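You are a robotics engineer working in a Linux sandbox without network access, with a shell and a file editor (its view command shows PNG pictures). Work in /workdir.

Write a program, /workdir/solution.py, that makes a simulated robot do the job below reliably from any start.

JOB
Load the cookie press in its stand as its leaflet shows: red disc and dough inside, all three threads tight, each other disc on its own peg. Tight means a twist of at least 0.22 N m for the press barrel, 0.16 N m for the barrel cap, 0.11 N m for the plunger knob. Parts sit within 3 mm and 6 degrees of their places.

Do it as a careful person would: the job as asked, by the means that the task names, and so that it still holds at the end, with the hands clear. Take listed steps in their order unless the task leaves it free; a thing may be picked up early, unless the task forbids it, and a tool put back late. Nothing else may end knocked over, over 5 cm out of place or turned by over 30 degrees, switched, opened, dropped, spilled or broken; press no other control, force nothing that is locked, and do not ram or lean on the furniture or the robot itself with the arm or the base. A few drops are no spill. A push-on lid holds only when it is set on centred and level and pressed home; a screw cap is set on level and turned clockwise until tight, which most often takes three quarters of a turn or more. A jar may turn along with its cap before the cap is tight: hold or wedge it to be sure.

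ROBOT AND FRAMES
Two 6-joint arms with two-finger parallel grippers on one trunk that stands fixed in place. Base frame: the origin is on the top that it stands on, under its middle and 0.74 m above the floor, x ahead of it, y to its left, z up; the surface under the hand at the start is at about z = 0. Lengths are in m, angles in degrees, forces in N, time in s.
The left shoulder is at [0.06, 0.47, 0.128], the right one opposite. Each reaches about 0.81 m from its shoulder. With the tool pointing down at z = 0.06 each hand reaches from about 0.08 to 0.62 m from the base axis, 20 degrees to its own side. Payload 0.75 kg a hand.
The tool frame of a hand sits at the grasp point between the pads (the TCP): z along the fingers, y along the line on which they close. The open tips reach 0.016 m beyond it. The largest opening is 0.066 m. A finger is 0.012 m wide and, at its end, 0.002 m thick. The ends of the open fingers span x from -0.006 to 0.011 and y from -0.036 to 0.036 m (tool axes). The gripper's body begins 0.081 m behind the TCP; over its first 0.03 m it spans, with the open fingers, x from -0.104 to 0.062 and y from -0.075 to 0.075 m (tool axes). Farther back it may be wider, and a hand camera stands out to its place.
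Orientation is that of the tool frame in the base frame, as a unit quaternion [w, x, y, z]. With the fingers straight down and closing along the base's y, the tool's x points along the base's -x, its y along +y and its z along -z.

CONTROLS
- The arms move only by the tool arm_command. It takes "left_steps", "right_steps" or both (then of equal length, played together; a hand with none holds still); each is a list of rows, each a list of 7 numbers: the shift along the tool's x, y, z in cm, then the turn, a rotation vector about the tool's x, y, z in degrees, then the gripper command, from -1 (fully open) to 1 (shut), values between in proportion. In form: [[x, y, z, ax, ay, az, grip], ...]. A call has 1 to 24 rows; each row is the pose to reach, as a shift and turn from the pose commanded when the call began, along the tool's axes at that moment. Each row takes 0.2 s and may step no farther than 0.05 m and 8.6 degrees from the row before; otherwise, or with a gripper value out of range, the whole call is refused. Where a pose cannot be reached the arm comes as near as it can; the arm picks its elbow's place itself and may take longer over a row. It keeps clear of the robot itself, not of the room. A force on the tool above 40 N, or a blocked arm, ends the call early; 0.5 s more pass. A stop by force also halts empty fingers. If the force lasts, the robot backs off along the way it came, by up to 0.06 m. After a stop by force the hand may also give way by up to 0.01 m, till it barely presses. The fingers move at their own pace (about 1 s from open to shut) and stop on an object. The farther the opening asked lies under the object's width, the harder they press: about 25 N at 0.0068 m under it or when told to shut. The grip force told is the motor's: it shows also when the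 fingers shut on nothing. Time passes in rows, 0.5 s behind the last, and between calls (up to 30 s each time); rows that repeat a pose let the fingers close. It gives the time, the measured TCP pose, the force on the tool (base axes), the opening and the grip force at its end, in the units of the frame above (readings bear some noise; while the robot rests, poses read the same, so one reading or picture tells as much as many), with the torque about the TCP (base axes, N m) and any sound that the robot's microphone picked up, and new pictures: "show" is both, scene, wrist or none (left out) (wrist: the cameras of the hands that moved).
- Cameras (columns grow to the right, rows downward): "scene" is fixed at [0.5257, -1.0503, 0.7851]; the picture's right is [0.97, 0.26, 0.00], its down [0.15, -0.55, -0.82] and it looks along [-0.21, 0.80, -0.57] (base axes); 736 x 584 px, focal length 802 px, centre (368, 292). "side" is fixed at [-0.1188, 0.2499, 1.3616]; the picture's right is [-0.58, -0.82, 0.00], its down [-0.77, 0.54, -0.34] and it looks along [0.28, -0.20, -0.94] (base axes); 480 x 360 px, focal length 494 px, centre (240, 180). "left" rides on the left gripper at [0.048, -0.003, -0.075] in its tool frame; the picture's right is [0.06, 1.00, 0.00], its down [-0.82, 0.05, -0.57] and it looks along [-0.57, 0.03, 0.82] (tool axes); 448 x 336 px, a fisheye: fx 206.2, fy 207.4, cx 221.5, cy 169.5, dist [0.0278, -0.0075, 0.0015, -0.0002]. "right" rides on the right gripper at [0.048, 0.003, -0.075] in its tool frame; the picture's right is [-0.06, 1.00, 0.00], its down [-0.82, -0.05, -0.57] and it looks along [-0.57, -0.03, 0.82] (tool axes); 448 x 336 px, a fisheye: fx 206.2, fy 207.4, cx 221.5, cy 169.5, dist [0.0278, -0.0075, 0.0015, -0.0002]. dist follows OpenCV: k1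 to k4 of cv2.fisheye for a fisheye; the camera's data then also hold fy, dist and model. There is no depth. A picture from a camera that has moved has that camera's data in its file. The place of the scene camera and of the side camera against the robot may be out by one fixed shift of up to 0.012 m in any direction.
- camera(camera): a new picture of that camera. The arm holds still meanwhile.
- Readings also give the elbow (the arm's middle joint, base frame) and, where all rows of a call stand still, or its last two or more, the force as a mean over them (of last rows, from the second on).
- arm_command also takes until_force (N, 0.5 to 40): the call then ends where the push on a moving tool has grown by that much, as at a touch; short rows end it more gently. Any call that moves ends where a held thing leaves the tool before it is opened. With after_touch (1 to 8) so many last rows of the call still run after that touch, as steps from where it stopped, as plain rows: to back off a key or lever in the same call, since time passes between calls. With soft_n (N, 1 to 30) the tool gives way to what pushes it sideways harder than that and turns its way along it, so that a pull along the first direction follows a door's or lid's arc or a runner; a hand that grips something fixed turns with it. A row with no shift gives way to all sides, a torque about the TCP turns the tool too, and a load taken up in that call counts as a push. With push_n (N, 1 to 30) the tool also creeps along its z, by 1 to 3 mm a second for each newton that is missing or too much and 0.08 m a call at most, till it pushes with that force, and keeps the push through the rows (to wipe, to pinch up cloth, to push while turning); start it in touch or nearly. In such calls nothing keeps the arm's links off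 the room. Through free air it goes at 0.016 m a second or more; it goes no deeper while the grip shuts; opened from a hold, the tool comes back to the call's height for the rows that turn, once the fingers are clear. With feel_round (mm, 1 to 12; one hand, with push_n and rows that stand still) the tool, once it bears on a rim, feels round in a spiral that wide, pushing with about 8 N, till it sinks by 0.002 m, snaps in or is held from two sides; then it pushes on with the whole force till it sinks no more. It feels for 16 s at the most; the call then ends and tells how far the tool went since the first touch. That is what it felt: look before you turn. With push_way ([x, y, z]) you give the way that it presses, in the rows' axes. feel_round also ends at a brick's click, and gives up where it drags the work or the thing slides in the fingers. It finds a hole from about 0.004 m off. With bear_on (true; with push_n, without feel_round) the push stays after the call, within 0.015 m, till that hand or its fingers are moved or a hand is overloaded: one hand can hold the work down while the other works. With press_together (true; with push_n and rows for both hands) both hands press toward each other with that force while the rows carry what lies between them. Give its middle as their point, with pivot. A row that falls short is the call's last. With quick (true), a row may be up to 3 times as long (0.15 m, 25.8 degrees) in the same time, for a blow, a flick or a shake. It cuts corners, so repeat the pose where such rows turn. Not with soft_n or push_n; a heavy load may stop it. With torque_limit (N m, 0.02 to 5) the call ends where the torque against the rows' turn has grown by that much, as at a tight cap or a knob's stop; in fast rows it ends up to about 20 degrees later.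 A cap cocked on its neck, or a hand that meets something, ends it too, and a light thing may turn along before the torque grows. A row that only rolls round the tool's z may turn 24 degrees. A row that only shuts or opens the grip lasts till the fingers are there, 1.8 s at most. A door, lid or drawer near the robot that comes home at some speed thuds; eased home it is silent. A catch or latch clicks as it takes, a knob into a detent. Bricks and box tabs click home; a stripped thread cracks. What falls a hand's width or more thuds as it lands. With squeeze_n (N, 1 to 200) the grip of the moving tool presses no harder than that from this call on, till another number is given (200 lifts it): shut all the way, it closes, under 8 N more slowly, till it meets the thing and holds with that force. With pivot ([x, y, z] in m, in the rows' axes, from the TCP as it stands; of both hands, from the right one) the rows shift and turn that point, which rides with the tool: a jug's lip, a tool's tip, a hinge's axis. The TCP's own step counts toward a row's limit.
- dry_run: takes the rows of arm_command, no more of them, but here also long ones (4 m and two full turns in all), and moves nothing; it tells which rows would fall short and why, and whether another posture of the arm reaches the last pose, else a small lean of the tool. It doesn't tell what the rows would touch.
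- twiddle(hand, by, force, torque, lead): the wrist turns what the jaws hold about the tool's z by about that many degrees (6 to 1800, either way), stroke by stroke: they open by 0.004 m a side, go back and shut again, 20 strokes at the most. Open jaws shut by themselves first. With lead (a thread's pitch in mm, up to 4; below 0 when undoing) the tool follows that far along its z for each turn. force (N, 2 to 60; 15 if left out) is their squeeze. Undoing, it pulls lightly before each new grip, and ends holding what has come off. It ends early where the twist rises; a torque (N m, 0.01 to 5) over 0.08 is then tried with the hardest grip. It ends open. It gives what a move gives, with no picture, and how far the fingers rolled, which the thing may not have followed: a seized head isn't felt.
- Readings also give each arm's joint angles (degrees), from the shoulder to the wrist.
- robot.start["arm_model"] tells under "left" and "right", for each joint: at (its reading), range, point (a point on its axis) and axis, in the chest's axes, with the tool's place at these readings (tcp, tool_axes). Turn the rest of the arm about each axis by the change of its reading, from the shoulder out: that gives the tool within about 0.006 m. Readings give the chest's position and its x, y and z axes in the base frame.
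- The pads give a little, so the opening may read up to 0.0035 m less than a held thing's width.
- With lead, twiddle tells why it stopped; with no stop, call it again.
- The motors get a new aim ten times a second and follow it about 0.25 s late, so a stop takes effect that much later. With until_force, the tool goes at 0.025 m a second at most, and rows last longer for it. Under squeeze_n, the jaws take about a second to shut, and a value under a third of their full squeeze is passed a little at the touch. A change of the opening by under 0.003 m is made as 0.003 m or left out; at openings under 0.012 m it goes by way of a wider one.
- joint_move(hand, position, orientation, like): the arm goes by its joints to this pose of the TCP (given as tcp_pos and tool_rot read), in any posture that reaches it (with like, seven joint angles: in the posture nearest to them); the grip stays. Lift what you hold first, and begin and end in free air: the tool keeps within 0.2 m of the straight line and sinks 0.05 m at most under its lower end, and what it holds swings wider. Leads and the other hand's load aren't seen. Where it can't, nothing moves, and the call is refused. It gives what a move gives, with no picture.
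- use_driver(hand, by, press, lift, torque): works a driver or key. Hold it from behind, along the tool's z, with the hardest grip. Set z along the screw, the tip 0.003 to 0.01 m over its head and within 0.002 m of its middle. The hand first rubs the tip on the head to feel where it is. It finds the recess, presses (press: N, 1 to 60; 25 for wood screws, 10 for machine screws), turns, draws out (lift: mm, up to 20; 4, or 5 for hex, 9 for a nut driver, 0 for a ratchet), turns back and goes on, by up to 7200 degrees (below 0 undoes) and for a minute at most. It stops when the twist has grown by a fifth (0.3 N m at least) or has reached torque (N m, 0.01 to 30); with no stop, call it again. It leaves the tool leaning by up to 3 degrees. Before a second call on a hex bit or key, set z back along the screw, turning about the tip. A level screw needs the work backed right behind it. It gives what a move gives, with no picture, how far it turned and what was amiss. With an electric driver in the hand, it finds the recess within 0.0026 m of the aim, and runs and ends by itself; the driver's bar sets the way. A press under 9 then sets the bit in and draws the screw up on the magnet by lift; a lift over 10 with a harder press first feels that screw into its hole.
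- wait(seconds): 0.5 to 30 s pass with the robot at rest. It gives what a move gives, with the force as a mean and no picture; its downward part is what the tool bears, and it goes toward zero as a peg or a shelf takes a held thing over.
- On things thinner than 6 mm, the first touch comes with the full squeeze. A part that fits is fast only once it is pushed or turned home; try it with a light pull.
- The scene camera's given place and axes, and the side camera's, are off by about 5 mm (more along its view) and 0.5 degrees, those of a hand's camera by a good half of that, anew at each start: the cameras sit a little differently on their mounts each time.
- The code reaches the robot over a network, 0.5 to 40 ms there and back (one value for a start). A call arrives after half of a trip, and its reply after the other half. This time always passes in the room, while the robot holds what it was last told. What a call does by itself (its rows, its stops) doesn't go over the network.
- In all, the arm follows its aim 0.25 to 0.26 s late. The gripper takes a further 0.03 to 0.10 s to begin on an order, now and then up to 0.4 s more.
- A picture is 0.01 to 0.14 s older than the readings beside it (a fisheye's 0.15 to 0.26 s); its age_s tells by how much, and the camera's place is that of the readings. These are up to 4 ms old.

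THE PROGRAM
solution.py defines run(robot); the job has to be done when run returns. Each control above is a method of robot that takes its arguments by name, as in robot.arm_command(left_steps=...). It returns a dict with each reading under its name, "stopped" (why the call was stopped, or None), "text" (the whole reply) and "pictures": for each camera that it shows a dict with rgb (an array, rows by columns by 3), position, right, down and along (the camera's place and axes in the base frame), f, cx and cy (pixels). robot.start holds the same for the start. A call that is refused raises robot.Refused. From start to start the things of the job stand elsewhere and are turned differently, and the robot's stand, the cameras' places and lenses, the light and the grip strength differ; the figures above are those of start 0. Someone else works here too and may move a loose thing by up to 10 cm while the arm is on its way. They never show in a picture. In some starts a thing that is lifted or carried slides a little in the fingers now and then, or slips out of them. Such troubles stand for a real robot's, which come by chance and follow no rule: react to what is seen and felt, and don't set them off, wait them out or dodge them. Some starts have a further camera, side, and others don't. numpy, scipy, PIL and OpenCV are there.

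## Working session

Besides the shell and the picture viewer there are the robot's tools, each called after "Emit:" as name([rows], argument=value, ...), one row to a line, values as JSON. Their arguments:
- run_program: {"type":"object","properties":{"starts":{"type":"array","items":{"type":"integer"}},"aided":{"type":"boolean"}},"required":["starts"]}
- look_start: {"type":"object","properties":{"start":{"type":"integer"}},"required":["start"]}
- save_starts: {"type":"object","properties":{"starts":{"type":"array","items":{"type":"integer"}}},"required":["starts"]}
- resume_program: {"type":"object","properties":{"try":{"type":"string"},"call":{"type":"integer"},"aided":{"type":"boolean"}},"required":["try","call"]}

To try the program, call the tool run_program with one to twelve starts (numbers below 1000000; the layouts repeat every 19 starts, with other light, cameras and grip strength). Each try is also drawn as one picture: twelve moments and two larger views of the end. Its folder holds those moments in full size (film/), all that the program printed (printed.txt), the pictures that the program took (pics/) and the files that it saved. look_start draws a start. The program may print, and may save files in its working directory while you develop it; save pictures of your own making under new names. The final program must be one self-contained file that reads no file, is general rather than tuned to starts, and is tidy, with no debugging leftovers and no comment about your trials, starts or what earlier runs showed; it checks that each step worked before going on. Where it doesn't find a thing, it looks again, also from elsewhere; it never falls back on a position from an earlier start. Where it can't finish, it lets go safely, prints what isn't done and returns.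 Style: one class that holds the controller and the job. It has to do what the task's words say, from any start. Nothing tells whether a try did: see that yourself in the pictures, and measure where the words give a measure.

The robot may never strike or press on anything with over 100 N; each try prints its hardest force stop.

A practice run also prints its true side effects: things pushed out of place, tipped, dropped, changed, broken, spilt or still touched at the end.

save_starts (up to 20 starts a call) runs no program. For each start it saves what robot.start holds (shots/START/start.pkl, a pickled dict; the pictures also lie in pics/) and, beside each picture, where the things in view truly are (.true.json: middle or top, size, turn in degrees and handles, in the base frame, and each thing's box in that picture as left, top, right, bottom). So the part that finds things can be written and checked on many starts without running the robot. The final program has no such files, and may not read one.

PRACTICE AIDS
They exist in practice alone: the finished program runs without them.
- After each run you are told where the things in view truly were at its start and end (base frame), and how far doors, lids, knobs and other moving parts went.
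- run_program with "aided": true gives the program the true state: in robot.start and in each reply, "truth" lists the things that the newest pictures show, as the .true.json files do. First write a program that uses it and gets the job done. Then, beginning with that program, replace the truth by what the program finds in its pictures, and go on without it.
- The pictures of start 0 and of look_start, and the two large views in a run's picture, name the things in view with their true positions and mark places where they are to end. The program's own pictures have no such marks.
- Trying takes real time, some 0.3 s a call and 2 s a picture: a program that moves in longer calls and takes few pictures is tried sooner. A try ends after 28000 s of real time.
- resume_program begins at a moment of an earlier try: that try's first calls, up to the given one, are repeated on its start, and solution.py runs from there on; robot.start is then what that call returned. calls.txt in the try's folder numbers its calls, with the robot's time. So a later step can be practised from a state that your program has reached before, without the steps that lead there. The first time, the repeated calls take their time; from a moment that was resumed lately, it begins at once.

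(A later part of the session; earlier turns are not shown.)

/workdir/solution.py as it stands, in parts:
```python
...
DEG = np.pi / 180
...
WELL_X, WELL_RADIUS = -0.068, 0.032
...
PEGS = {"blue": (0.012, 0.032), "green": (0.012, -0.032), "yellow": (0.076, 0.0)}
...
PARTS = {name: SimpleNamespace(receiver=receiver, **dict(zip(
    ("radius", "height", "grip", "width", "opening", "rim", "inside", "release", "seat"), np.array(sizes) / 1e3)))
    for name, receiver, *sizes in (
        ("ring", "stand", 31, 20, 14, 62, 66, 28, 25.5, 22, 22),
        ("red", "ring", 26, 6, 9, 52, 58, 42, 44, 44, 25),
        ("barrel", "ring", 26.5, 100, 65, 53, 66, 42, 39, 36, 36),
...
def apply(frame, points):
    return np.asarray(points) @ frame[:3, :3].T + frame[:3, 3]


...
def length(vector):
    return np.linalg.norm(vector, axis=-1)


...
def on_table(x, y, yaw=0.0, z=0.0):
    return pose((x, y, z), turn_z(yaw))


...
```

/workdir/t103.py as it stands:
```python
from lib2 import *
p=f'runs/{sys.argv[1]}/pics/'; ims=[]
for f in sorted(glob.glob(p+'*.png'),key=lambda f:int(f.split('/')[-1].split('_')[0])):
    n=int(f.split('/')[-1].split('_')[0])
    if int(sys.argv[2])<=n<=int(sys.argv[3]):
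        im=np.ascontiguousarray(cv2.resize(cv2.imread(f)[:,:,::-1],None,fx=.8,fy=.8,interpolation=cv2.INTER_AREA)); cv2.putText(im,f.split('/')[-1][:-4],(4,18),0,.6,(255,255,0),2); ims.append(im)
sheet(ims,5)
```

Emit:
run_program(starts=[164,165,166,167,168,169,170,171,172,173,174,175])

```text
start 164: the program ran to its end; ended at 1626 s after 1187 calls; force stops 0; side effects: none; picture: runs/104_start164/film.png
truly, at the start (base frame, m): press stand middle [0.254, -0.075, 0.028], turned 151.0 degrees; nose ring middle [0.207, 0.136, 0.01], turned 82.0 degrees; blue disc middle [0.193, -0.282, 0.016], turned -92.0 degrees; red disc middle [0.267, -0.284, 0.016], turned -92.0 degrees; green disc middle [0.341, -0.286, 0.016], turned -92.0 degrees; yellow disc middle [0.414, -0.289, 0.016], turned -92.0 degrees; chilled dough log middle [0.331, 0.341, 0.034], turned -61.0 degrees; press plunger middle [0.469, -0.084, 0.045], turned 41.0 degrees; press barrel middle [0.433, 0.136, 0.026], turned -3.0 degrees; barrel cap middle [0.295, 0.17, 0.009], turned 104.0 degrees; plunger knob middle [0.459, 0.299, 0.016], turned 31.0 degrees; ribbed drainer middle [0.304, -0.285, 0.007], turned -92.0 degrees; white saucer middle [0.331, 0.341, 0.007], turned -61.0 degrees; press leaflet middle [0.634, 0.02, 0.133], turned -90.0 degrees; cake pillar middle [0.357, -0.53, 0.05], turned -90.0 degrees; sugar bee middle [0.305, -0.53, 0.038], turned 0.0 degrees
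truly, at the end (base frame, m): press stand middle [0.253, -0.079, 0.028], turned 149.0 degrees; nose ring middle [0.31, -0.114, 0.032], turned 57.0 degrees; blue disc middle [0.226, -0.099, 0.041], turned 87.0 degrees; red disc middle [0.31, -0.114, 0.028], turned -75.0 degrees; green disc middle [0.259, -0.045, 0.041], turned -33.0 degrees; yellow disc middle [0.189, -0.038, 0.041], turned -3.0 degrees; chilled dough log middle [0.308, -0.115, 0.061], turned 94.0 degrees; press plunger middle [0.31, -0.114, 0.136], turned -145.0 degrees; press barrel middle [0.31, -0.114, 0.081], turned -93.0 degrees; barrel cap middle [0.31, -0.114, 0.128], turned -100.0 degrees; plunger knob middle [0.31, -0.114, 0.185], turned -34.0 degrees; sugar bee middle [0.253, -0.53, 0.038], turned 0.0 degrees; sugar bee middle [0.305, -0.53, 0.038], turned 0.0 degrees; cake pillar middle [0.357, -0.53, 0.05], turned -90.0 degrees; sugar bee middle [0.253, -0.585, 0.038], turned 0.0 degrees; sugar bee middle [0.305, -0.585, 0.038], turned 0.0 degrees
The cookie press is loaded.

start 165: the program ran to its end; ended at 1501 s after 1124 calls; force stops 0; side effects: none; picture: runs/104_start165/film.png
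truly, at the start (base frame, m): press stand middle [0.241, -0.046, 0.028], turned 9.0 degrees; nose ring middle [0.406, 0.095, 0.01], turned -21.0 degrees; blue disc middle [0.234, -0.275, 0.016], turned -68.0 degrees; red disc middle [0.302, -0.247, 0.016], turned -68.0 degrees; green disc middle [0.37, -0.219, 0.016], turned -68.0 degrees; yellow disc middle [0.439, -0.19, 0.016], turned -68.0 degrees; chilled dough log middle [0.289, 0.189, 0.034], turned -88.0 degrees; press plunger middle [0.448, -0.029, 0.045], turned -17.0 degrees; press barrel middle [0.459, 0.342, 0.026], turned 53.0 degrees; barrel cap middle [0.261, 0.293, 0.009], turned 171.0 degrees; plunger knob middle [0.269, 0.085, 0.016], turned 110.0 degrees; white saucer middle [0.289, 0.189, 0.007], turned -88.0 degrees; ribbed drainer middle [0.336, -0.233, 0.007], turned -68.0 degrees; press leaflet middle [0.626, 0.058, 0.133], turned -91.0 degrees; cake pillar middle [0.357, -0.53, 0.05], turned -90.0 degrees; sugar bee middle [0.305, -0.53, 0.038], turned 0.0 degrees
truly, at the end (base frame, m): press stand middle [0.241, -0.044, 0.028], turned 8.0 degrees; nose ring middle [0.173, -0.054, 0.032], turned -69.0 degrees; blue disc middle [0.248, -0.011, 0.041], turned -35.0 degrees; red disc middle [0.173, -0.055, 0.028], turned -51.0 degrees; green disc middle [0.257, -0.073, 0.041], turned -157.0 degrees; yellow disc middle [0.315, -0.034, 0.041], turned -59.0 degrees; chilled dough log middle [0.173, -0.056, 0.061], turned -152.0 degrees; press plunger middle [0.173, -0.055, 0.136], turned 177.0 degrees; press barrel middle [0.173, -0.054, 0.081], turned -92.0 degrees; barrel cap middle [0.173, -0.054, 0.128], turned -109.0 degrees; plunger knob middle [0.173, -0.055, 0.185], turned -100.0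 degrees; sugar bee middle [0.305, -0.53, 0.038], turned 0.0 degrees; sugar bee middle [0.253, -0.53, 0.038], turned 0.0 degrees; cake pillar middle [0.357, -0.53, 0.05], turned -90.0 degrees; sugar bee middle [0.305, -0.585, 0.038], turned 0.0 degrees; sugar bee middle [0.253, -0.585, 0.038], turned 0.0 degrees
The cookie press is loaded.

start 166: the program ran to its end; ended at 1513 s after 1114 calls; force stops 0; side effects: none; picture: runs/104_start166/film.png
truly, at the start (base frame, m): press stand middle [0.192, -0.065, 0.028], turned -65.0 degrees; nose ring middle [0.14, 0.145, 0.01], turned 114.0 degrees; blue disc middle [0.235, -0.277, 0.016], turned -88.0 degrees; red disc middle [0.309, -0.274, 0.016], turned -88.0 degrees; green disc middle [0.383, -0.271, 0.016], turned -88.0 degrees; yellow disc middle [0.457, -0.267, 0.016], turned -88.0 degrees; chilled dough log middle [0.314, 0.242, 0.034], turned -87.0 degrees; press plunger middle [0.437, 0.222, 0.045], turned -118.0 degrees; press barrel middle [0.388, 0.06, 0.026], turned 10.0 degrees; barrel cap middle [0.391, -0.033, 0.009], turned 92.0 degrees; plunger knob middle [0.465, -0.121, 0.016], turned -58.0 degrees; ribbed drainer middle [0.346, -0.272, 0.007], turned -88.0 degrees; press leaflet middle [0.612, 0.11, 0.133], turned -88.0 degrees; white saucer middle [0.314, 0.242, 0.007], turned -87.0 degrees; sugar bee middle [0.305, -0.53, 0.038], turned 0.0 degrees; sugar bee middle [0.253, -0.53, 0.038], turned 0.0 degrees
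truly, at the end (base frame, m): press stand middle [0.193, -0.067, 0.028], turned -65.0 degrees; nose ring middle [0.164, -0.006, 0.032], turned 101.0 degrees; blue disc middle [0.226, -0.064, 0.041], turned -123.0 degrees; red disc middle [0.165, -0.006, 0.028], turned -54.0 degrees; green disc middle [0.171, -0.091, 0.041], turned 118.0 degrees; yellow disc middle [0.226, -0.136, 0.041], turned -33.0 degrees; chilled dough log middle [0.166, -0.007, 0.061], turned -125.0 degrees; press plunger middle [0.164, -0.007, 0.136], turned -21.0 degrees; press barrel middle [0.164, -0.006, 0.081], turned -78.0 degrees; barrel cap middle [0.164, -0.006, 0.128], turned -79.0 degrees; plunger knob middle [0.164, -0.007, 0.185], turned 118.0 degrees; sugar bee middle [0.253, -0.53, 0.038], turned 0.0 degrees; sugar bee middle [0.305, -0.53, 0.038], turned 0.0 degrees; cake pillar middle [0.357, -0.53, 0.05], turned -90.0 degrees; sugar bee middle [0.253, -0.585, 0.038], turned 0.0 degrees; sugar bee middle [0.305, -0.585, 0.038], turned 0.0 degrees
Trying again: the barrel's thread did not catch, so its other end goes down.
The cookie press is loaded.

start 167: the program ran to its end; ended at 1960 s after 1436 calls; force stops 0; side effects: none; picture: runs/104_start167/film.png
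truly, at the start (base frame, m): press stand middle [0.206, -0.07, 0.028], turned -90.0 degrees; nose ring middle [0.335, -0.163, 0.01], turned -145.0 degrees; blue disc middle [0.02, -0.279, 0.016], turned -104.0 degrees; red disc middle [0.091, -0.297, 0.016], turned -104.0 degrees; green disc middle [0.163, -0.314, 0.016], turned -104.0 degrees; yellow disc middle [0.235, -0.332, 0.016], turned -104.0 degrees; chilled dough log middle [0.116, 0.228, 0.034], turned -88.0 degrees; press plunger middle [0.068, 0.101, 0.045], turned -39.0 degrees; press barrel middle [0.251, 0.124, 0.026], turned 123.0 degrees; barrel cap middle [0.388, 0.33, 0.009], turned 131.0 degrees; plunger knob middle [0.096, -0.068, 0.016], turned -101.0 degrees; press leaflet middle [0.534, -0.03, 0.133], turned -90.0 degrees; cake pillar middle [0.257, -0.58, 0.05], turned -90.0 degrees; honeycomb plate middle [0.36, -0.635, 0.037], turned -90.0 degrees; cake pillar middle [0.257, -0.635, 0.05], turned -90.0 degrees; sugar bee middle [0.205, -0.58, 0.038], turned 0.0 degrees
truly, at the end (base frame, m): press stand middle [0.193, -0.087, 0.028], turned -94.0 degrees; nose ring middle [0.197, -0.02, 0.032], turned -139.0 degrees; blue disc middle [0.225, -0.101, 0.041], turned 88.0 degrees; red disc middle [0.196, -0.021, 0.028], turned 177.0 degrees; green disc middle [0.161, -0.097, 0.041], turned 83.0 degrees; yellow disc middle [0.188, -0.162, 0.041], turned -62.0 degrees; chilled dough log middle [0.195, -0.021, 0.061], turned -9.0 degrees; press plunger middle [0.196, -0.02, 0.136], turned 129.0 degrees; press barrel middle [0.197, -0.02, 0.081], turned -106.0 degrees; barrel cap middle [0.197, -0.02, 0.128], turned -103.0 degrees; plunger knob middle [0.196, -0.02, 0.185], turned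 59.0 degrees; cake pillar middle [0.257, -0.58, 0.05], turned -90.0 degrees; sugar bee middle [0.205, -0.58, 0.038], turned 0.0 degrees; sugar bee middle [0.153, -0.58, 0.038], turned 0.0 degrees; cake pillar middle [0.257, -0.635, 0.05], turned -90.0 degrees; ribbed drainer middle [0.127, -0.306, 0.007], turned -104.0 degrees
Trying again: the barrel's thread did not catch, so its other end goes down.
Trying again: the knob part could not be picked up.
Trying again: the cap part is not in its place.
The cookie press is loaded.

start 168: the program ran to its end; ended at 1634 s after 1216 calls; force stops 1, the hardest at 46 N; side effects: none; picture: runs/104_start168/film.png
truly, at the start (base frame, m): press stand middle [0.21, -0.078, 0.028], turned 27.0 degrees; nose ring middle [0.162, 0.102, 0.01], turned 164.0 degrees; blue disc middle [0.124, -0.266, 0.016], turned -94.0 degrees; red disc middle [0.198, -0.271, 0.016], turned -94.0 degrees; green disc middle [0.271, -0.277, 0.016], turned -94.0 degrees; yellow disc middle [0.345, -0.282, 0.016], turned -94.0 degrees; chilled dough log middle [0.244, 0.25, 0.034], turned -110.0 degrees; press plunger middle [0.378, 0.404, 0.045], turned -1.0 degrees; press barrel middle [0.095, 0.29, 0.026], turned -85.0 degrees; barrel cap middle [0.391, 0.117, 0.009], turned 7.0 degrees; plunger knob middle [0.383, -0.092, 0.016], turned 168.0 degrees; white saucer middle [0.244, 0.25, 0.007], turned -110.0 degrees; press leaflet middle [0.572, -0.018, 0.133], turned -92.0 degrees; ribbed drainer middle [0.235, -0.274, 0.007], turned -94.0 degrees; cake pillar middle [0.307, -0.53, 0.05], turned -90.0 degrees; sugar bee middle [0.255, -0.53, 0.038], turned 0.0 degrees
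truly, at the end (base frame, m): press stand middle [0.211, -0.077, 0.028], turned 27.0 degrees; nose ring middle [0.149, -0.109, 0.032], turned 137.0 degrees; blue disc middle [0.206, -0.043, 0.041], turned -37.0 degrees; red disc middle [0.149, -0.109, 0.028], turned -66.0 degrees; green disc middle [0.235, -0.1, 0.041], turned -157.0 degrees; yellow disc middle [0.279, -0.043, 0.041], turned -66.0 degrees; chilled dough log middle [0.149, -0.111, 0.061], turned -136.0 degrees; press plunger middle [0.149, -0.109, 0.136], turned 81.0 degrees; press barrel middle [0.149, -0.109, 0.081], turned -93.0 degrees; barrel cap middle [0.149, -0.109, 0.128], turned -168.0 degrees; plunger knob middle [0.149, -0.109, 0.185], turned -50.0 degrees; cake pillar middle [0.307, -0.53, 0.05], turned -90.0 degrees; sugar bee middle [0.255, -0.53, 0.038], turned 0.0 degrees; sugar bee middle [0.203, -0.53, 0.038], turned 0.0 degrees; cake pillar middle [0.307, -0.585, 0.05], turned -90.0 degrees; sugar bee middle [0.255, -0.585, 0.038], turned 0.0 degrees
The cookie press is loaded.

start 169: the program ran to its end; ended at 1515 s after 1133 calls; force stops 0; side effects: none; picture: runs/104_start169/film.png
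truly, at the start (base frame, m): press stand middle [0.31, -0.02, 0.028], turned -90.0 degrees; nose ring middle [0.454, 0.093, 0.01], turned 52.0 degrees; blue disc middle [0.174, -0.288, 0.016], turned -81.0 degrees; red disc middle [0.247, -0.277, 0.016], turned -81.0 degrees; green disc middle [0.32, -0.265, 0.016], turned -81.0 degrees; yellow disc middle [0.393, -0.253, 0.016], turned -81.0 degrees; chilled dough log middle [0.303, 0.273, 0.034], turned -106.0 degrees; press plunger middle [0.449, -0.115, 0.045], turned 23.0 degrees; press barrel middle [0.171, 0.101, 0.026], turned 41.0 degrees; barrel cap middle [0.495, 0.308, 0.009], turned -143.0 degrees; plunger knob middle [0.133, -0.049, 0.016], turned 169.0 degrees; ribbed drainer middle [0.283, -0.271, 0.007], turned -81.0 degrees; white saucer middle [0.303, 0.273, 0.007], turned -106.0 degrees; press leaflet middle [0.623, -0.035, 0.133], turned -90.0 degrees; cake pillar middle [0.357, -0.53, 0.05], turned -90.0 degrees; sugar bee middle [0.305, -0.53, 0.038], turned 0.0 degrees
truly, at the end (base frame, m): press stand middle [0.302, -0.017, 0.028], turned -87.0 degrees; nose ring middle [0.298, 0.052, 0.032], turned 33.0 degrees; blue disc middle [0.334, -0.028, 0.041], turned -138.0 degrees; red disc middle [0.298, 0.053, 0.028], turned -67.0 degrees; green disc middle [0.269, -0.031, 0.041], turned 45.0 degrees; yellow disc middle [0.306, -0.092, 0.041], turned -48.0 degrees; chilled dough log middle [0.296, 0.052, 0.061], turned -124.0 degrees; press plunger middle [0.298, 0.052, 0.136], turned -170.0 degrees; press barrel middle [0.298, 0.052, 0.081], turned -83.0 degrees; barrel cap middle [0.298, 0.052, 0.128], turned -22.0 degrees; plunger knob middle [0.298, 0.052, 0.185], turned -15.0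 degrees; sugar bee middle [0.305, -0.53, 0.038], turned 0.0 degrees; sugar bee middle [0.253, -0.53, 0.038], turned 0.0 degrees; cake pillar middle [0.357, -0.53, 0.05], turned -90.0 degrees; sugar bee middle [0.305, -0.585, 0.038], turned 0.0 degrees; sugar bee middle [0.253, -0.585, 0.038], turned 0.0 degrees
Trying again: the barrel part slipped from the fingers.
Trying again: the green part slipped from the fingers.
The cookie press is loaded.

start 170: the program ran to its end; ended at 1460 s after 1067 calls; force stops 0; side effects: none; picture: runs/104_start170/film.png
truly, at the start (base frame, m): press stand middle [0.259, 0.034, 0.028], turned -93.0 degrees; nose ring middle [0.12, 0.03, 0.01], turned 37.0 degrees; blue disc middle [0.152, -0.216, 0.016], turned -87.0 degrees; red disc middle [0.226, -0.212, 0.016], turned -87.0 degrees; green disc middle [0.3, -0.209, 0.016], turned -87.0 degrees; yellow disc middle [0.374, -0.205, 0.016], turned -87.0 degrees; chilled dough log middle [0.207, 0.379, 0.034], turned -84.0 degrees; press plunger middle [0.373, 0.065, 0.045], turned 7.0 degrees; press barrel middle [0.045, 0.183, 0.026], turned 121.0 degrees; barrel cap middle [0.397, -0.047, 0.009], turned -37.0 degrees; plunger knob middle [0.083, -0.057, 0.016], turned 102.0 degrees; ribbed drainer middle [0.263, -0.21, 0.007], turned -87.0 degrees; press leaflet middle [0.584, 0.07, 0.133], turned -90.0 degrees; white saucer middle [0.207, 0.379, 0.007], turned -84.0 degrees; cake pillar middle [0.307, -0.48, 0.05], turned -90.0 degrees; sugar bee middle [0.255, -0.48, 0.038], turned 0.0 degrees
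truly, at the end (base frame, m): press stand middle [0.265, 0.028, 0.028], turned -94.0 degrees; nose ring middle [0.27, 0.096, 0.032], turned 7.0 degrees; blue disc middle [0.297, 0.014, 0.041], turned -152.0 degrees; red disc middle [0.27, 0.098, 0.028], turned -51.0 degrees; green disc middle [0.233, 0.019, 0.041], turned 88.0 degrees; yellow disc middle [0.26, -0.047, 0.041], turned -61.0 degrees; chilled dough log middle [0.271, 0.095, 0.061], turned -129.0 degrees; press plunger middle [0.269, 0.097, 0.136], turned 134.0 degrees; press barrel middle [0.27, 0.096, 0.081], turned -67.0 degrees; barrel cap middle [0.27, 0.096, 0.128], turned 144.0 degrees; plunger knob middle [0.269, 0.097, 0.185], turned -9.0 degrees; cake pillar middle [0.307, -0.48, 0.05], turned -90.0 degrees; sugar bee middle [0.255, -0.48, 0.038], turned 0.0 degrees; sugar bee middle [0.203, -0.48, 0.038], turned 0.0 degrees; cake pillar middle [0.307, -0.535, 0.05], turned -90.0 degrees; sugar bee middle [0.255, -0.535, 0.038], turned 0.0 degrees
Trying again: the barrel's thread did not catch, so its other end goes down.
The cookie press is loaded.

start 171: the program ran to its end; ended at 1387 s after 1012 calls; force stops 0; side effects: none; picture: runs/104_start171/film.png
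truly, at the start (base frame, m): press stand middle [0.207, -0.053, 0.028], turned 155.0 degrees; nose ring middle [0.43, 0.34, 0.01], turned -38.0 degrees; blue disc middle [0.234, -0.242, 0.016], turned -112.0 degrees; red disc middle [0.302, -0.269, 0.016], turned -112.0 degrees; green disc middle [0.371, -0.297, 0.016], turned -112.0 degrees; yellow disc middle [0.44, -0.324, 0.016], turned -112.0 degrees; chilled dough log middle [0.257, 0.248, 0.034], turned -75.0 degrees; press plunger middle [0.138, 0.116, 0.045], turned 68.0 degrees; press barrel middle [0.481, 0.205, 0.026], turned -3.0 degrees; barrel cap middle [0.26, 0.122, 0.009], turned 176.0 degrees; plunger knob middle [0.39, 0.127, 0.016], turned -73.0 degrees; ribbed drainer middle [0.337, -0.283, 0.007], turned -112.0 degrees; white saucer middle [0.257, 0.248, 0.007], turned -75.0 degrees; press leaflet middle [0.634, -0.03, 0.133], turned -90.0 degrees
truly, at the end (base frame, m): press stand middle [0.207, -0.062, 0.028], turned 153.0 degrees; nose ring middle [0.267, -0.094, 0.032], turned -103.0 degrees; blue disc middle [0.182, -0.086, 0.041], turned 26.0 degrees; red disc middle [0.267, -0.095, 0.028], turned -60.0 degrees; green disc middle [0.211, -0.028, 0.041], turned -19.0 degrees; yellow disc middle [0.139, -0.028, 0.041], turned 11.0 degrees; chilled dough log middle [0.269, -0.095, 0.061], turned 77.0 degrees; press plunger middle [0.267, -0.095, 0.136], turned -162.0 degrees; press barrel middle [0.267, -0.094, 0.081], turned 159.0 degrees; barrel cap middle [0.267, -0.094, 0.128], turned -30.0 degrees; plunger knob middle [0.267, -0.095, 0.185], turned 63.0 degrees; sugar bee middle [0.305, -0.58, 0.038], turned 0.0 degrees; sugar bee middle [0.253, -0.58, 0.038], turned 0.0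 degrees; cake pillar middle [0.357, -0.58, 0.05], turned -90.0 degrees; ribbed drainer middle [0.337, -0.283, 0.007], turned -112.0 degrees; sugar bee middle [0.305, -0.635, 0.038], turned 0.0 degrees
Trying again: the barrel part slipped from the fingers.
The cookie press is loaded.

start 172: the program ran to its end; ended at 1467 s after 1083 calls; force stops 0; side effects: none; picture: runs/104_start172/film.png
truly, at the start (base frame, m): press stand middle [0.296, -0.085, 0.028], turned -144.0 degrees; nose ring middle [0.125, 0.127, 0.01], turned -96.0 degrees; blue disc middle [0.233, -0.29, 0.016], turned -97.0 degrees; red disc middle [0.306, -0.299, 0.016], turned -97.0 degrees; green disc middle [0.379, -0.309, 0.016], turned -97.0 degrees; yellow disc middle [0.453, -0.318, 0.016], turned -97.0 degrees; chilled dough log middle [0.228, 0.275, 0.034], turned -99.0 degrees; press plunger middle [0.484, -0.033, 0.045], turned 63.0 degrees; press barrel middle [0.449, 0.154, 0.026], turned 11.0 degrees; barrel cap middle [0.248, 0.104, 0.009], turned -51.0 degrees; plunger knob middle [0.489, -0.16, 0.016], turned -69.0 degrees; ribbed drainer middle [0.343, -0.304, 0.007], turned -97.0 degrees; white saucer middle [0.228, 0.275, 0.007], turned -99.0 degrees; cake pillar middle [0.357, -0.58, 0.05], turned -90.0 degrees; sugar bee middle [0.305, -0.58, 0.038], turned 0.0 degrees; press leaflet middle [0.634, -0.03, 0.133], turned -90.0 degrees
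truly, at the end (base frame, m): press stand middle [0.298, -0.094, 0.028], turned -146.0 degrees; nose ring middle [0.354, -0.057, 0.032], turned -86.0 degrees; blue disc middle [0.306, -0.127, 0.041], turned 160.0 degrees; red disc middle [0.355, -0.058, 0.028], turned -63.0 degrees; green disc middle [0.271, -0.076, 0.041], turned 40.0 degrees; yellow disc middle [0.235, -0.136, 0.041], turned -50.0 degrees; chilled dough log middle [0.355, -0.059, 0.061], turned 71.0 degrees; press plunger middle [0.354, -0.057, 0.136], turned -120.0 degrees; press barrel middle [0.354, -0.057, 0.081], turned -93.0 degrees; barrel cap middle [0.354, -0.057, 0.128], turned 94.0 degrees; plunger knob middle [0.354, -0.057, 0.185], turned 124.0 degrees; sugar bee middle [0.305, -0.58, 0.038], turned 0.0 degrees; sugar bee middle [0.253, -0.58, 0.038], turned 0.0 degrees; cake pillar middle [0.357, -0.58, 0.05], turned -90.0 degrees; ribbed drainer middle [0.343, -0.304, 0.007], turned -97.0 degrees; white saucer middle [0.228, 0.275, 0.007], turned -99.0 degrees
Trying again: the barrel's thread did not catch, so its other end goes down.
The cookie press is loaded.

start 173: the program ran to its end; ended at 1569 s after 1150 calls; force stops 0; side effects: none; picture: runs/104_start173/film.png
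truly, at the start (base frame, m): press stand middle [0.312, 0.003, 0.028], turned -91.0 degrees; nose ring middle [0.168, -0.015, 0.01], turned -60.0 degrees; blue disc middle [0.245, -0.319, 0.016], turned -77.0 degrees; red disc middle [0.317, -0.303, 0.016], turned -77.0 degrees; green disc middle [0.389, -0.286, 0.016], turned -77.0 degrees; yellow disc middle [0.462, -0.269, 0.016], turned -77.0 degrees; chilled dough log middle [0.275, 0.29, 0.034], turned -90.0 degrees; press plunger middle [0.22, 0.41, 0.045], turned 17.0 degrees; press barrel middle [0.283, 0.188, 0.026], turned 44.0 degrees; barrel cap middle [0.168, 0.119, 0.009], turned 169.0 degrees; plunger knob middle [0.391, 0.309, 0.016], turned 86.0 degrees; white saucer middle [0.275, 0.29, 0.007], turned -90.0 degrees; ribbed drainer middle [0.353, -0.294, 0.007], turned -77.0 degrees; press leaflet middle [0.634, 0.02, 0.133], turned -90.0 degrees
truly, at the end (base frame, m): press stand middle [0.314, 0.003, 0.028], turned -92.0 degrees; nose ring middle [0.316, 0.072, 0.032], turned -52.0 degrees; blue disc middle [0.345, -0.009, 0.041], turned -153.0 degrees; red disc middle [0.317, 0.072, 0.028], turned -53.0 degrees; green disc middle [0.282, -0.009, 0.041], turned 103.0 degrees; yellow disc middle [0.311, -0.074, 0.041], turned -47.0 degrees; chilled dough log middle [0.318, 0.073, 0.061], turned -118.0 degrees; press plunger middle [0.317, 0.073, 0.136], turned 123.0 degrees; press barrel middle [0.316, 0.072, 0.081], turned -60.0 degrees; barrel cap middle [0.316, 0.072, 0.128], turned -1.0 degrees; plunger knob middle [0.317, 0.073, 0.185], turned -166.0 degrees; sugar bee middle [0.253, -0.53, 0.038], turned 0.0 degrees; sugar bee middle [0.305, -0.53, 0.038], turned 0.0 degrees;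 cake pillar middle [0.357, -0.53, 0.05], turned -90.0 degrees; sugar bee middle [0.253, -0.585, 0.038], turned 0.0 degrees; sugar bee middle [0.305, -0.585, 0.038], turned 0.0 degrees
Trying again: the barrel's thread did not catch, so its other end goes down.
The cookie press is loaded.

start 174: the program ran to its end; ended at 1530 s after 1135 calls; force stops 0; side effects: none; picture: runs/104_start174/film.png
truly, at the start (base frame, m): press stand middle [0.303, -0.02, 0.028], turned -92.0 degrees; nose ring middle [0.159, 0.016, 0.01], turned 44.0 degrees; blue disc middle [0.202, -0.26, 0.016], turned -97.0 degrees; red disc middle [0.276, -0.269, 0.016], turned -97.0 degrees; green disc middle [0.349, -0.278, 0.016], turned -97.0 degrees; yellow disc middle [0.423, -0.287, 0.016], turned -97.0 degrees; chilled dough log middle [0.212, 0.29, 0.034], turned -88.0 degrees; press plunger middle [0.37, 0.175, 0.045], turned 158.0 degrees; press barrel middle [0.479, 0.101, 0.026], turned -125.0 degrees; barrel cap middle [0.339, 0.345, 0.009], turned 74.0 degrees; plunger knob middle [0.43, -0.022, 0.016], turned 68.0 degrees; ribbed drainer middle [0.313, -0.274, 0.007], turned -97.0 degrees; white saucer middle [0.212, 0.29, 0.007], turned -88.0 degrees; press leaflet middle [0.634, 0.02, 0.133], turned -90.0 degrees; sugar bee middle [0.305, -0.53, 0.038], turned 0.0 degrees; cake pillar middle [0.357, -0.53, 0.05], turned -90.0 degrees
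truly, at the end (base frame, m): press stand middle [0.304, -0.026, 0.028], turned -93.0 degrees; nose ring middle [0.307, 0.043, 0.032], turned 48.0 degrees; blue disc middle [0.336, -0.038, 0.041], turned -145.0 degrees; red disc middle [0.308, 0.042, 0.028], turned -61.0 degrees; green disc middle [0.271, -0.037, 0.041], turned 94.0 degrees; yellow disc middle [0.3, -0.103, 0.041], turned -55.0 degrees; chilled dough log middle [0.308, 0.041, 0.061], turned -126.0 degrees; press plunger middle [0.307, 0.043, 0.136], turned 10.0 degrees; press barrel middle [0.307, 0.043, 0.081], turned -65.0 degrees; barrel cap middle [0.307, 0.043, 0.128], turned -143.0 degrees; plunger knob middle [0.307, 0.043, 0.185], turned -121.0 degrees; sugar bee middle [0.305, -0.53, 0.038], turned 0.0 degrees; sugar bee middle [0.253, -0.53, 0.038], turned 0.0 degrees; cake pillar middle [0.357, -0.53, 0.05], turned -90.0 degrees; sugar bee middle [0.305, -0.585, 0.038], turned 0.0 degrees; sugar bee middle [0.253, -0.585, 0.038], turned 0.0 degrees
Trying again: the barrel's thread did not catch, so its other end goes down.
The cookie press is loaded.

start 175: the program ran to its end; ended at 1493 s after 1081 calls; force stops 0; side effects: none; picture: runs/104_start175/film.png
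truly, at the start (base frame, m): press stand middle [0.31, 0.03, 0.028], turned -90.0 degrees; nose ring middle [0.139, 0.027, 0.01], turned -38.0 degrees; blue disc middle [0.226, -0.264, 0.016], turned -82.0 degrees; red disc middle [0.299, -0.254, 0.016], turned -82.0 degrees; green disc middle [0.372, -0.244, 0.016], turned -82.0 degrees; yellow disc middle [0.446, -0.234, 0.016], turned -82.0 degrees; chilled dough log middle [0.298, 0.379, 0.034], turned -55.0 degrees; press plunger middle [0.428, -0.031, 0.045], turned 177.0 degrees; press barrel middle [0.465, 0.359, 0.026], turned 113.0 degrees; barrel cap middle [0.292, 0.252, 0.009], turned 76.0 degrees; plunger knob middle [0.108, 0.221, 0.016], turned -19.0 degrees; white saucer middle [0.298, 0.379, 0.007], turned -55.0 degrees; ribbed drainer middle [0.336, -0.249, 0.007], turned -82.0 degrees; press leaflet middle [0.604, 0.065, 0.133], turned -87.0 degrees
truly, at the end (base frame, m): press stand middle [0.308, 0.03, 0.028], turned -89.0 degrees; nose ring middle [0.307, 0.099, 0.032], turned -25.0 degrees; blue disc middle [0.341, 0.02, 0.041], turned -141.0 degrees; red disc middle [0.307, 0.099, 0.028], turned -54.0 degrees; green disc middle [0.277, 0.019, 0.041], turned 98.0 degrees; yellow disc middle [0.309, -0.044, 0.041], turned -51.0 degrees; chilled dough log middle [0.307, 0.097, 0.061], turned -112.0 degrees; press plunger middle [0.306, 0.1, 0.136], turned -11.0 degrees; press barrel middle [0.307, 0.099, 0.081], turned -75.0 degrees; barrel cap middle [0.307, 0.099, 0.128], turned -120.0 degrees; plunger knob middle [0.306, 0.1, 0.185], turned -29.0 degrees; sugar bee middle [0.253, -0.48, 0.038], turned 0.0 degrees; sugar bee middle [0.305, -0.48, 0.038], turned 0.0 degrees; cake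 pillar middle [0.357, -0.48, 0.05], turned -90.0 degrees; sugar bee middle [0.253, -0.535, 0.038], turned 0.0 degrees; sugar bee middle [0.305, -0.535, 0.038], turned 0.0 degrees
Trying again: the barrel's thread did not catch, so its other end goes down.
The cookie press is loaded.
```

```bash
cd /workdir && cat t102.py | cut -c1-220 | head -40; cat t101.py; ls runs/104_start164
```

```text
from lib2 import *
# stand x y yaw; ring blue red green yellow dough plunger barrel cap knob (mm)
D={145:(255,-80,149, 313,-116,228,-101,314,-117,260,-47,190,-42,313,-118,312,-116,313,-116,313,-116,312,-116),
146:(243,-50,10, 176,-62,249,-17,176,-63,260,-79,318,-36,175,-63,175,-62,176,-62,176,-62,175,-62),
147:(192,-65,-64, 162,-4,225,-61,162,-5,169,-89,224,-135,164,-4,161,-4,162,-4,162,-4,161,-4),
148:(208,-73,-90, 208,-6,241,-85,209,-6,175,-87,206,-148,207,-7,207,-6,208,-6,208,-6,207,-6),
149:(209,-80,28, 148,-113,204,-47,147,-112,235,-103,277,-45,149,-114,149,-113,148,-113,148,-113,149,-113),
150:(312,-17,-90, 313,52,344,-28,314,53,280,-28,311,-93,315,53,312,53,313,52,313,52,312,53),
151:(263,37,-94, 267,106,295,24,267,105,231,27,258,-38,269,107,267,105,267,106,267,106,267,105),
152:(202,-59,153, 262,-90,176,-83,262,-90,207,-25,134,-24,263,-91,261,-91,262,-90,262,-90,261,-91),
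159:(383,23,-170, 450,36,376,-10,450,35,365,53,308,8,452,36,450,37,450,36,450,36,450,37),
160:(392,-101,176, 460,-106,378,-134,461,-106,383,-70,316,-94,462,-104,460,-106,460,-106,460,-106,460,-106),
161:(306,-79,-95, 311,-10,336,-92,309,-10,274,-87,298,-156,309,-11,310,-10,311,-10,311,-10,310,-10),
162:(166,-82,-93, 168,-14,199,-95,168,-16,133,-92,163,-157,167,-16,167,-15,168,-14,168,-14,167,-15)}
N='ring blue red green yellow dough plunger barrel cap knob'.split(); print(N)
for s,d in D.items():
    F=on_table(d[0]/1e3,d[1]/1e3,d[2]*DEG); P=dict(zip(N,np.reshape(d[3:],(-1,2))/1e3))
    print(s,np.array([length(P[n]-(apply(F,(*PEGS.get(n,(WELL_X,0)),0))[:2] if PARTS[n].receiver=='stand' else P[PARTS[n].receiver])) for n in N]).round(4)*1e3)
from lib2 import *
run=sys.argv[1]; ims=[]
for p in sorted(glob.glob(f'runs/{run}_start*')):
    f=sorted(glob.glob(p+'/film/*'))[-1]; im=cv2.imread(f)[:,:,::-1]; im=np.ascontiguousarray(cv2.resize(im,None,fx=.6,fy=.6,interpolation=cv2.INTER_AREA)); cv2.putText(im,p[-3:],(4,18),0,.6,(0,0,0),2); ims.append(im)
sheet(ims,4)
calls.txt
film
film.png
pics
printed.txt
solution.py
```

```bash
cd /workdir && cat > t105.py <<'E'
from lib2 import *
D={164:(253,-79,149,310,-114,226,-99,310,-114,259,-45,189,-38,308,-115,310,-114,310,-114,310,-114,310,-114),
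165:(241,-44,8,173,-54,248,-11,173,-55,257,-73,315,-34,173,-56,173,-55,173,-54,173,-54,173,-55),
166:(193,-67,-65,164,-6,226,-64,165,-6,171,-91,226,-136,166,-7,164,-7,164,-6,164,-6,164,-7),
167:(193,-87,-94,197,-20,225,-101,196,-21,161,-97,188,-162,195,-21,196,-20,197,-20,197,-20,196,-20),
168:(211,-77,27,149,-109,206,-43,149,-109,235,-100,279,-43,149,-111,149,-109,149,-109,149,-109,149,-109),
169:(302,-17,-87,298,52,334,-28,298,53,269,-31,306,-92,296,52,298,52,298,52,298,52,298,52),
170:(265,28,-94,270,96,297,14,270,98,233,19,260,-47,271,95,269,97,270,96,270,96,269,97),
171:(207,-62,153,267,-94,182,-86,267,-95,211,-28,139,-28,269,-95,267,-95,267,-94,267,-94,267,-95),
172:(298,-94,-146,354,-57,306,-127,355,-58,271,-76,235,-136,355,-59,354,-57,354,-57,354,-57,354,-57),
173:(314,3,-92,316,72,345,-9,317,72,282,-9,311,-74,318,73,317,73,316,72,316,72,317,73),
174:(304,-26,-93,307,43,336,-38,308,42,271,-37,300,-103,308,41,307,43,307,43,307,43,307,43),
175:(308,30,-89,307,99,341,20,307,99,277,19,309,-44,307,97,306,100,307,99,307,99,306,100)}
N='ring blue red green yellow dough plunger barrel cap knob'.split(); print(N)
for s,d in D.items():
    F=on_table(d[0]/1e3,d[1]/1e3,d[2]*DEG); P=dict(zip(N,np.reshape(d[3:],(-1,2))/1e3))
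    print(s,np.array([length(P[n]-(apply(F,(*PEGS.get(n,(WELL_X,0)),0))[:2] if PARTS[n].receiver=='stand' else P[PARTS[n].receiver])) for n in N]).round(4)*1e3)
E
python3 t105.py; python3 t101.py 104; cp solution.py solution_104.py; rm -rf src_bak_104; cp -r src src_bak_104; grep -n -i "stop\|force" runs/104_start168/calls.txt | grep -v "torque_limit" | head -5 | cut -c1-300
```

```text
['ring', 'blue', 'red', 'green', 'yellow', 'dough', 'plunger', 'barrel', 'cap', 'knob']
164 [1.3 1.3 0.  0.4 2.2 2.2 0.  0.  0.  0. ]
165 [0.9 0.6 1.  1.1 1.4 2.  1.  0.  0.  0. ]
166 [0.7 1.1 1.  2.  0.9 2.2 1.  0.  0.  0. ]
167 [1.1 0.9 1.4 0.8 0.9 2.2 1.  0.  0.  0. ]
168 [1.8 1.2 0.  1.2 0.6 2.  0.  0.  0.  0. ]
169 [1.2 0.9 1.  1.7 0.9 2.  0.  0.  0.  0. ]
170 [0.3 0.9 2.  1.1 0.9 1.4 1.4 0.  0.  0. ]
171 [1.3 1.  1.  0.2 0.6 2.2 1.  0.  0.  0. ]
172 [1.1 0.2 1.4 2.  0.5 2.2 0.  0.  0.  0. ]
173 [1.1 1.2 1.  1.2 1.1 2.2 1.4 0.  0.  0. ]
174 [1.2 1.8 1.4 0.8 1.1 2.2 0.  0.  0.  0. ]
175 [1.  1.6 0.  1.7 2.  2.  1.4 0.  0.  0. ]
```

View /workdir/v/a.png

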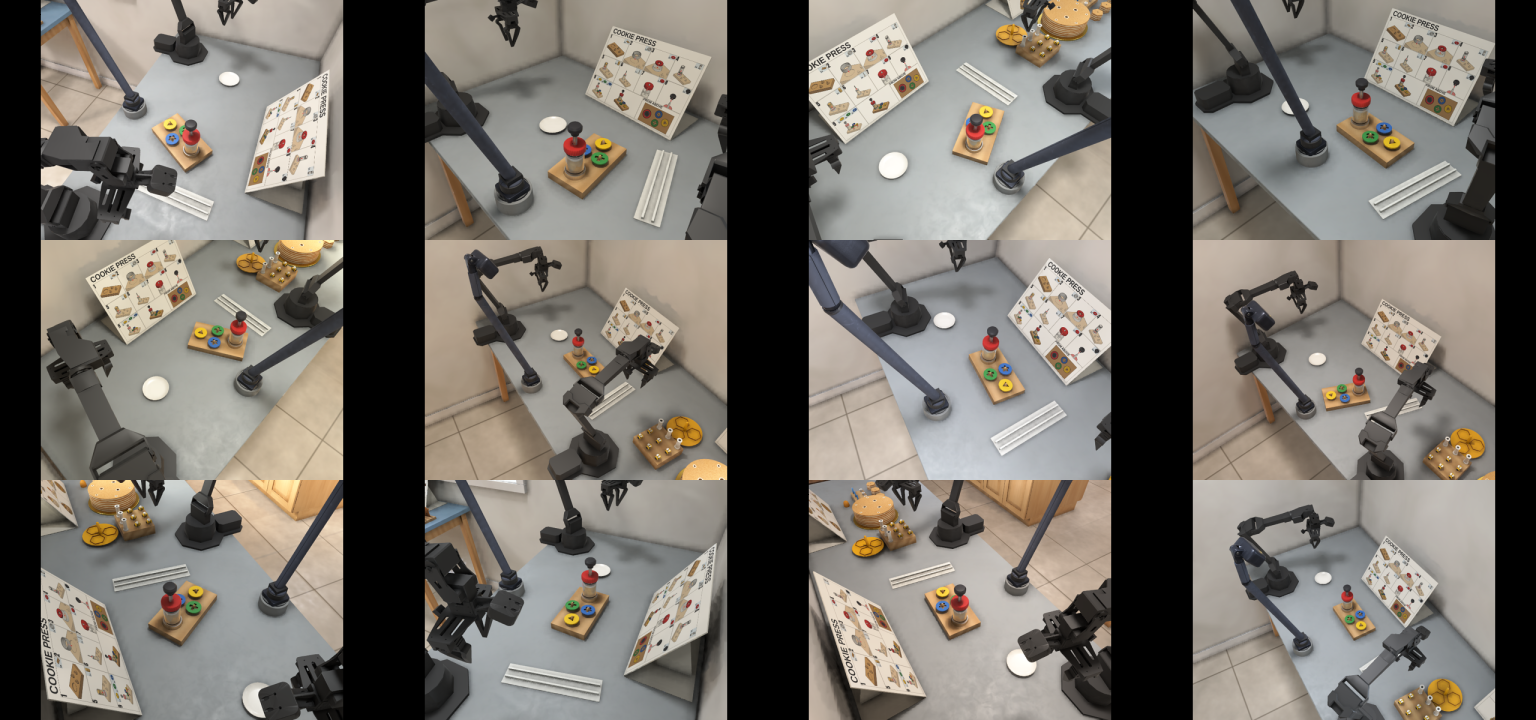

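```bash
cd /workdir && head -5 runs/104_start168/calls.txt | cut -c1-300; grep -n -i "N\b" runs/104_start168/calls.txt | head -5 | cut -c1-300; awk '{print $3,$4,$5,$6,$7,$8}' runs/104_start168/calls.txt | sed 's/[0-9.]\+/#/g' | sort | uniq -c | sort -rn | head -20; ls runs/104_start168/pics | wc -l; ls runs/104_start168/pics | tr '\n' ' ' | cut -c1-3000
```

```text
1 1.5 s joint_move
2 3.0 s joint_move
3 4.0 s wait
4 4.0 s camera
5 5.4 s joint_move
    674 s arm_command    
    182 s wait    
    182 s camera    
    175 s joint_move    
372
000_left.json 000_left.png 000_right.json 000_right.png 000_scene.json 000_scene.png 000_side.json 000_side.png 004_left.json 004_left.png 008_left.json 008_left.png 011_left.json 011_left.png 015_left.json 015_left.png 018_left.json 018_left.png 022_left.json 022_left.png 025_left.json 025_left.png 029_left.json 029_left.png 032_left.json 032_left.png 036_left.json 036_left.png 039_left.json 039_left.png 044_right.json 044_right.png 048_right.json 048_right.png 051_right.json 051_right.png 055_right.json 055_right.png 058_right.json 058_right.png 062_right.json 062_right.png 065_right.json 065_right.png 069_right.json 069_right.png 072_right.json 072_right.png 076_right.json 076_right.png 079_right.json 079_right.png 085_left.json 085_left.png 089_left.json 089_left.png 092_left.json 092_left.png 096_left.json 096_left.png 099_left.json 099_left.png 1011_right.json 1011_right.png 1023_right.json 1023_right.png 1035_right.json 1035_right.png 103_left.json 103_left.png 1047_right.json 1047_right.png 1061_right.json 1061_right.png 106_left.json 106_left.png 1080_right.json 1080_right.png 109_left.json 109_left.png 1119_right.json 1119_right.png 115_right.json 115_right.png 1168_right.json 1168_right.png 1173_right.json 1173_right.png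 1177_right.json 1177_right.png 1184_right.json 1184_right.png 1189_right.json 1189_right.png 1193_right.json 1193_right.png 1197_right.json 1197_right.png 119_right.json 119_right.png 1205_right.json 1205_right.png 1210_right.json 1210_right.png 1216_right.json 1216_right.png 1219_right.json 1219_right.png 1225_right.json 1225_right.png 1228_right.json 1228_right.png 122_right.json 122_right.png 1234_right.json 1234_right.png 1239_right.json 1239_right.png 1248_right.json 1248_right.png 1253_right.json 1253_right.png 1256_right.json 1256_right.png 1262_right.json 1262_right.png 1265_right.json 1265_right.png 1269_right.json 1269_right.png 126_right.json 126_right.png 1273_right.json 1273_right.png 1279_right.json 1279_right.png 129_right.json 129_right.png 132_right.json 132_right.png 136_right.json 136_right.png 146_left.json 146_left.png 149_left.json 149_left.png 157_left.json 157_left.png 163_left.json 163_left.png 170_left.json 170_left.png 178_left.json 178_left.png 183_left.json 183_left.png 193_right.json 193_right.png 197_right.json 197_right.png 204_right.json 204_right.png 210_right.json 210_right.png 216_right.json 216_right.png 223_right.json 223_right.png 228_right.json 228_right.png 231_right.json 231_right.png 244_left.json 244_left.png 247_left.json 247_left.png 255_left.json 255_left.png 260_left.json 260_left.png 269_left.json 269_left.png 278_left.json 278_left.png 282_right.json 282_right.png 292_left.json 292_left.png 300_right.json 300_right.png 313_left.json 313_left.png 326_left.json 326_left.png 339_left.json 339_left.png 352_left.json 352_left.png 366_left.json 366_left.png 380_left.json 380_left.png 394_left.json 394_left.png 422_left.json 422_left.png 429_left.json 429_left.png 432_left.jso
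```

```bash
cd /workdir && python3 t103.py 096_start158 0 120; ls runs/096_start158; cat runs/096_start158/printed.txt | tail -12 | cut -c1-200
```

```text
calls.txt
dev.pkl.gz
film
film.png
log.txt
pics
printed.txt
solution.py
Trying again: the stand is not to be seen.
Trying again: the stand is not to be seen.
Trying again: the stand is not to be seen.
Trying again: the stand is not to be seen.
Trying again: the stand is not to be seen.
Trying again: the stand is not to be seen.
Trying again: the stand is not to be seen.
Giving up: the stand is not to be seen.
Not done: put the ring part, put the red part, put the barrel part, screw the barrel part, put the dough part, put the plunger part, put the cap part,
  TRUTH 
real 670 calls 616 t 586.4
```

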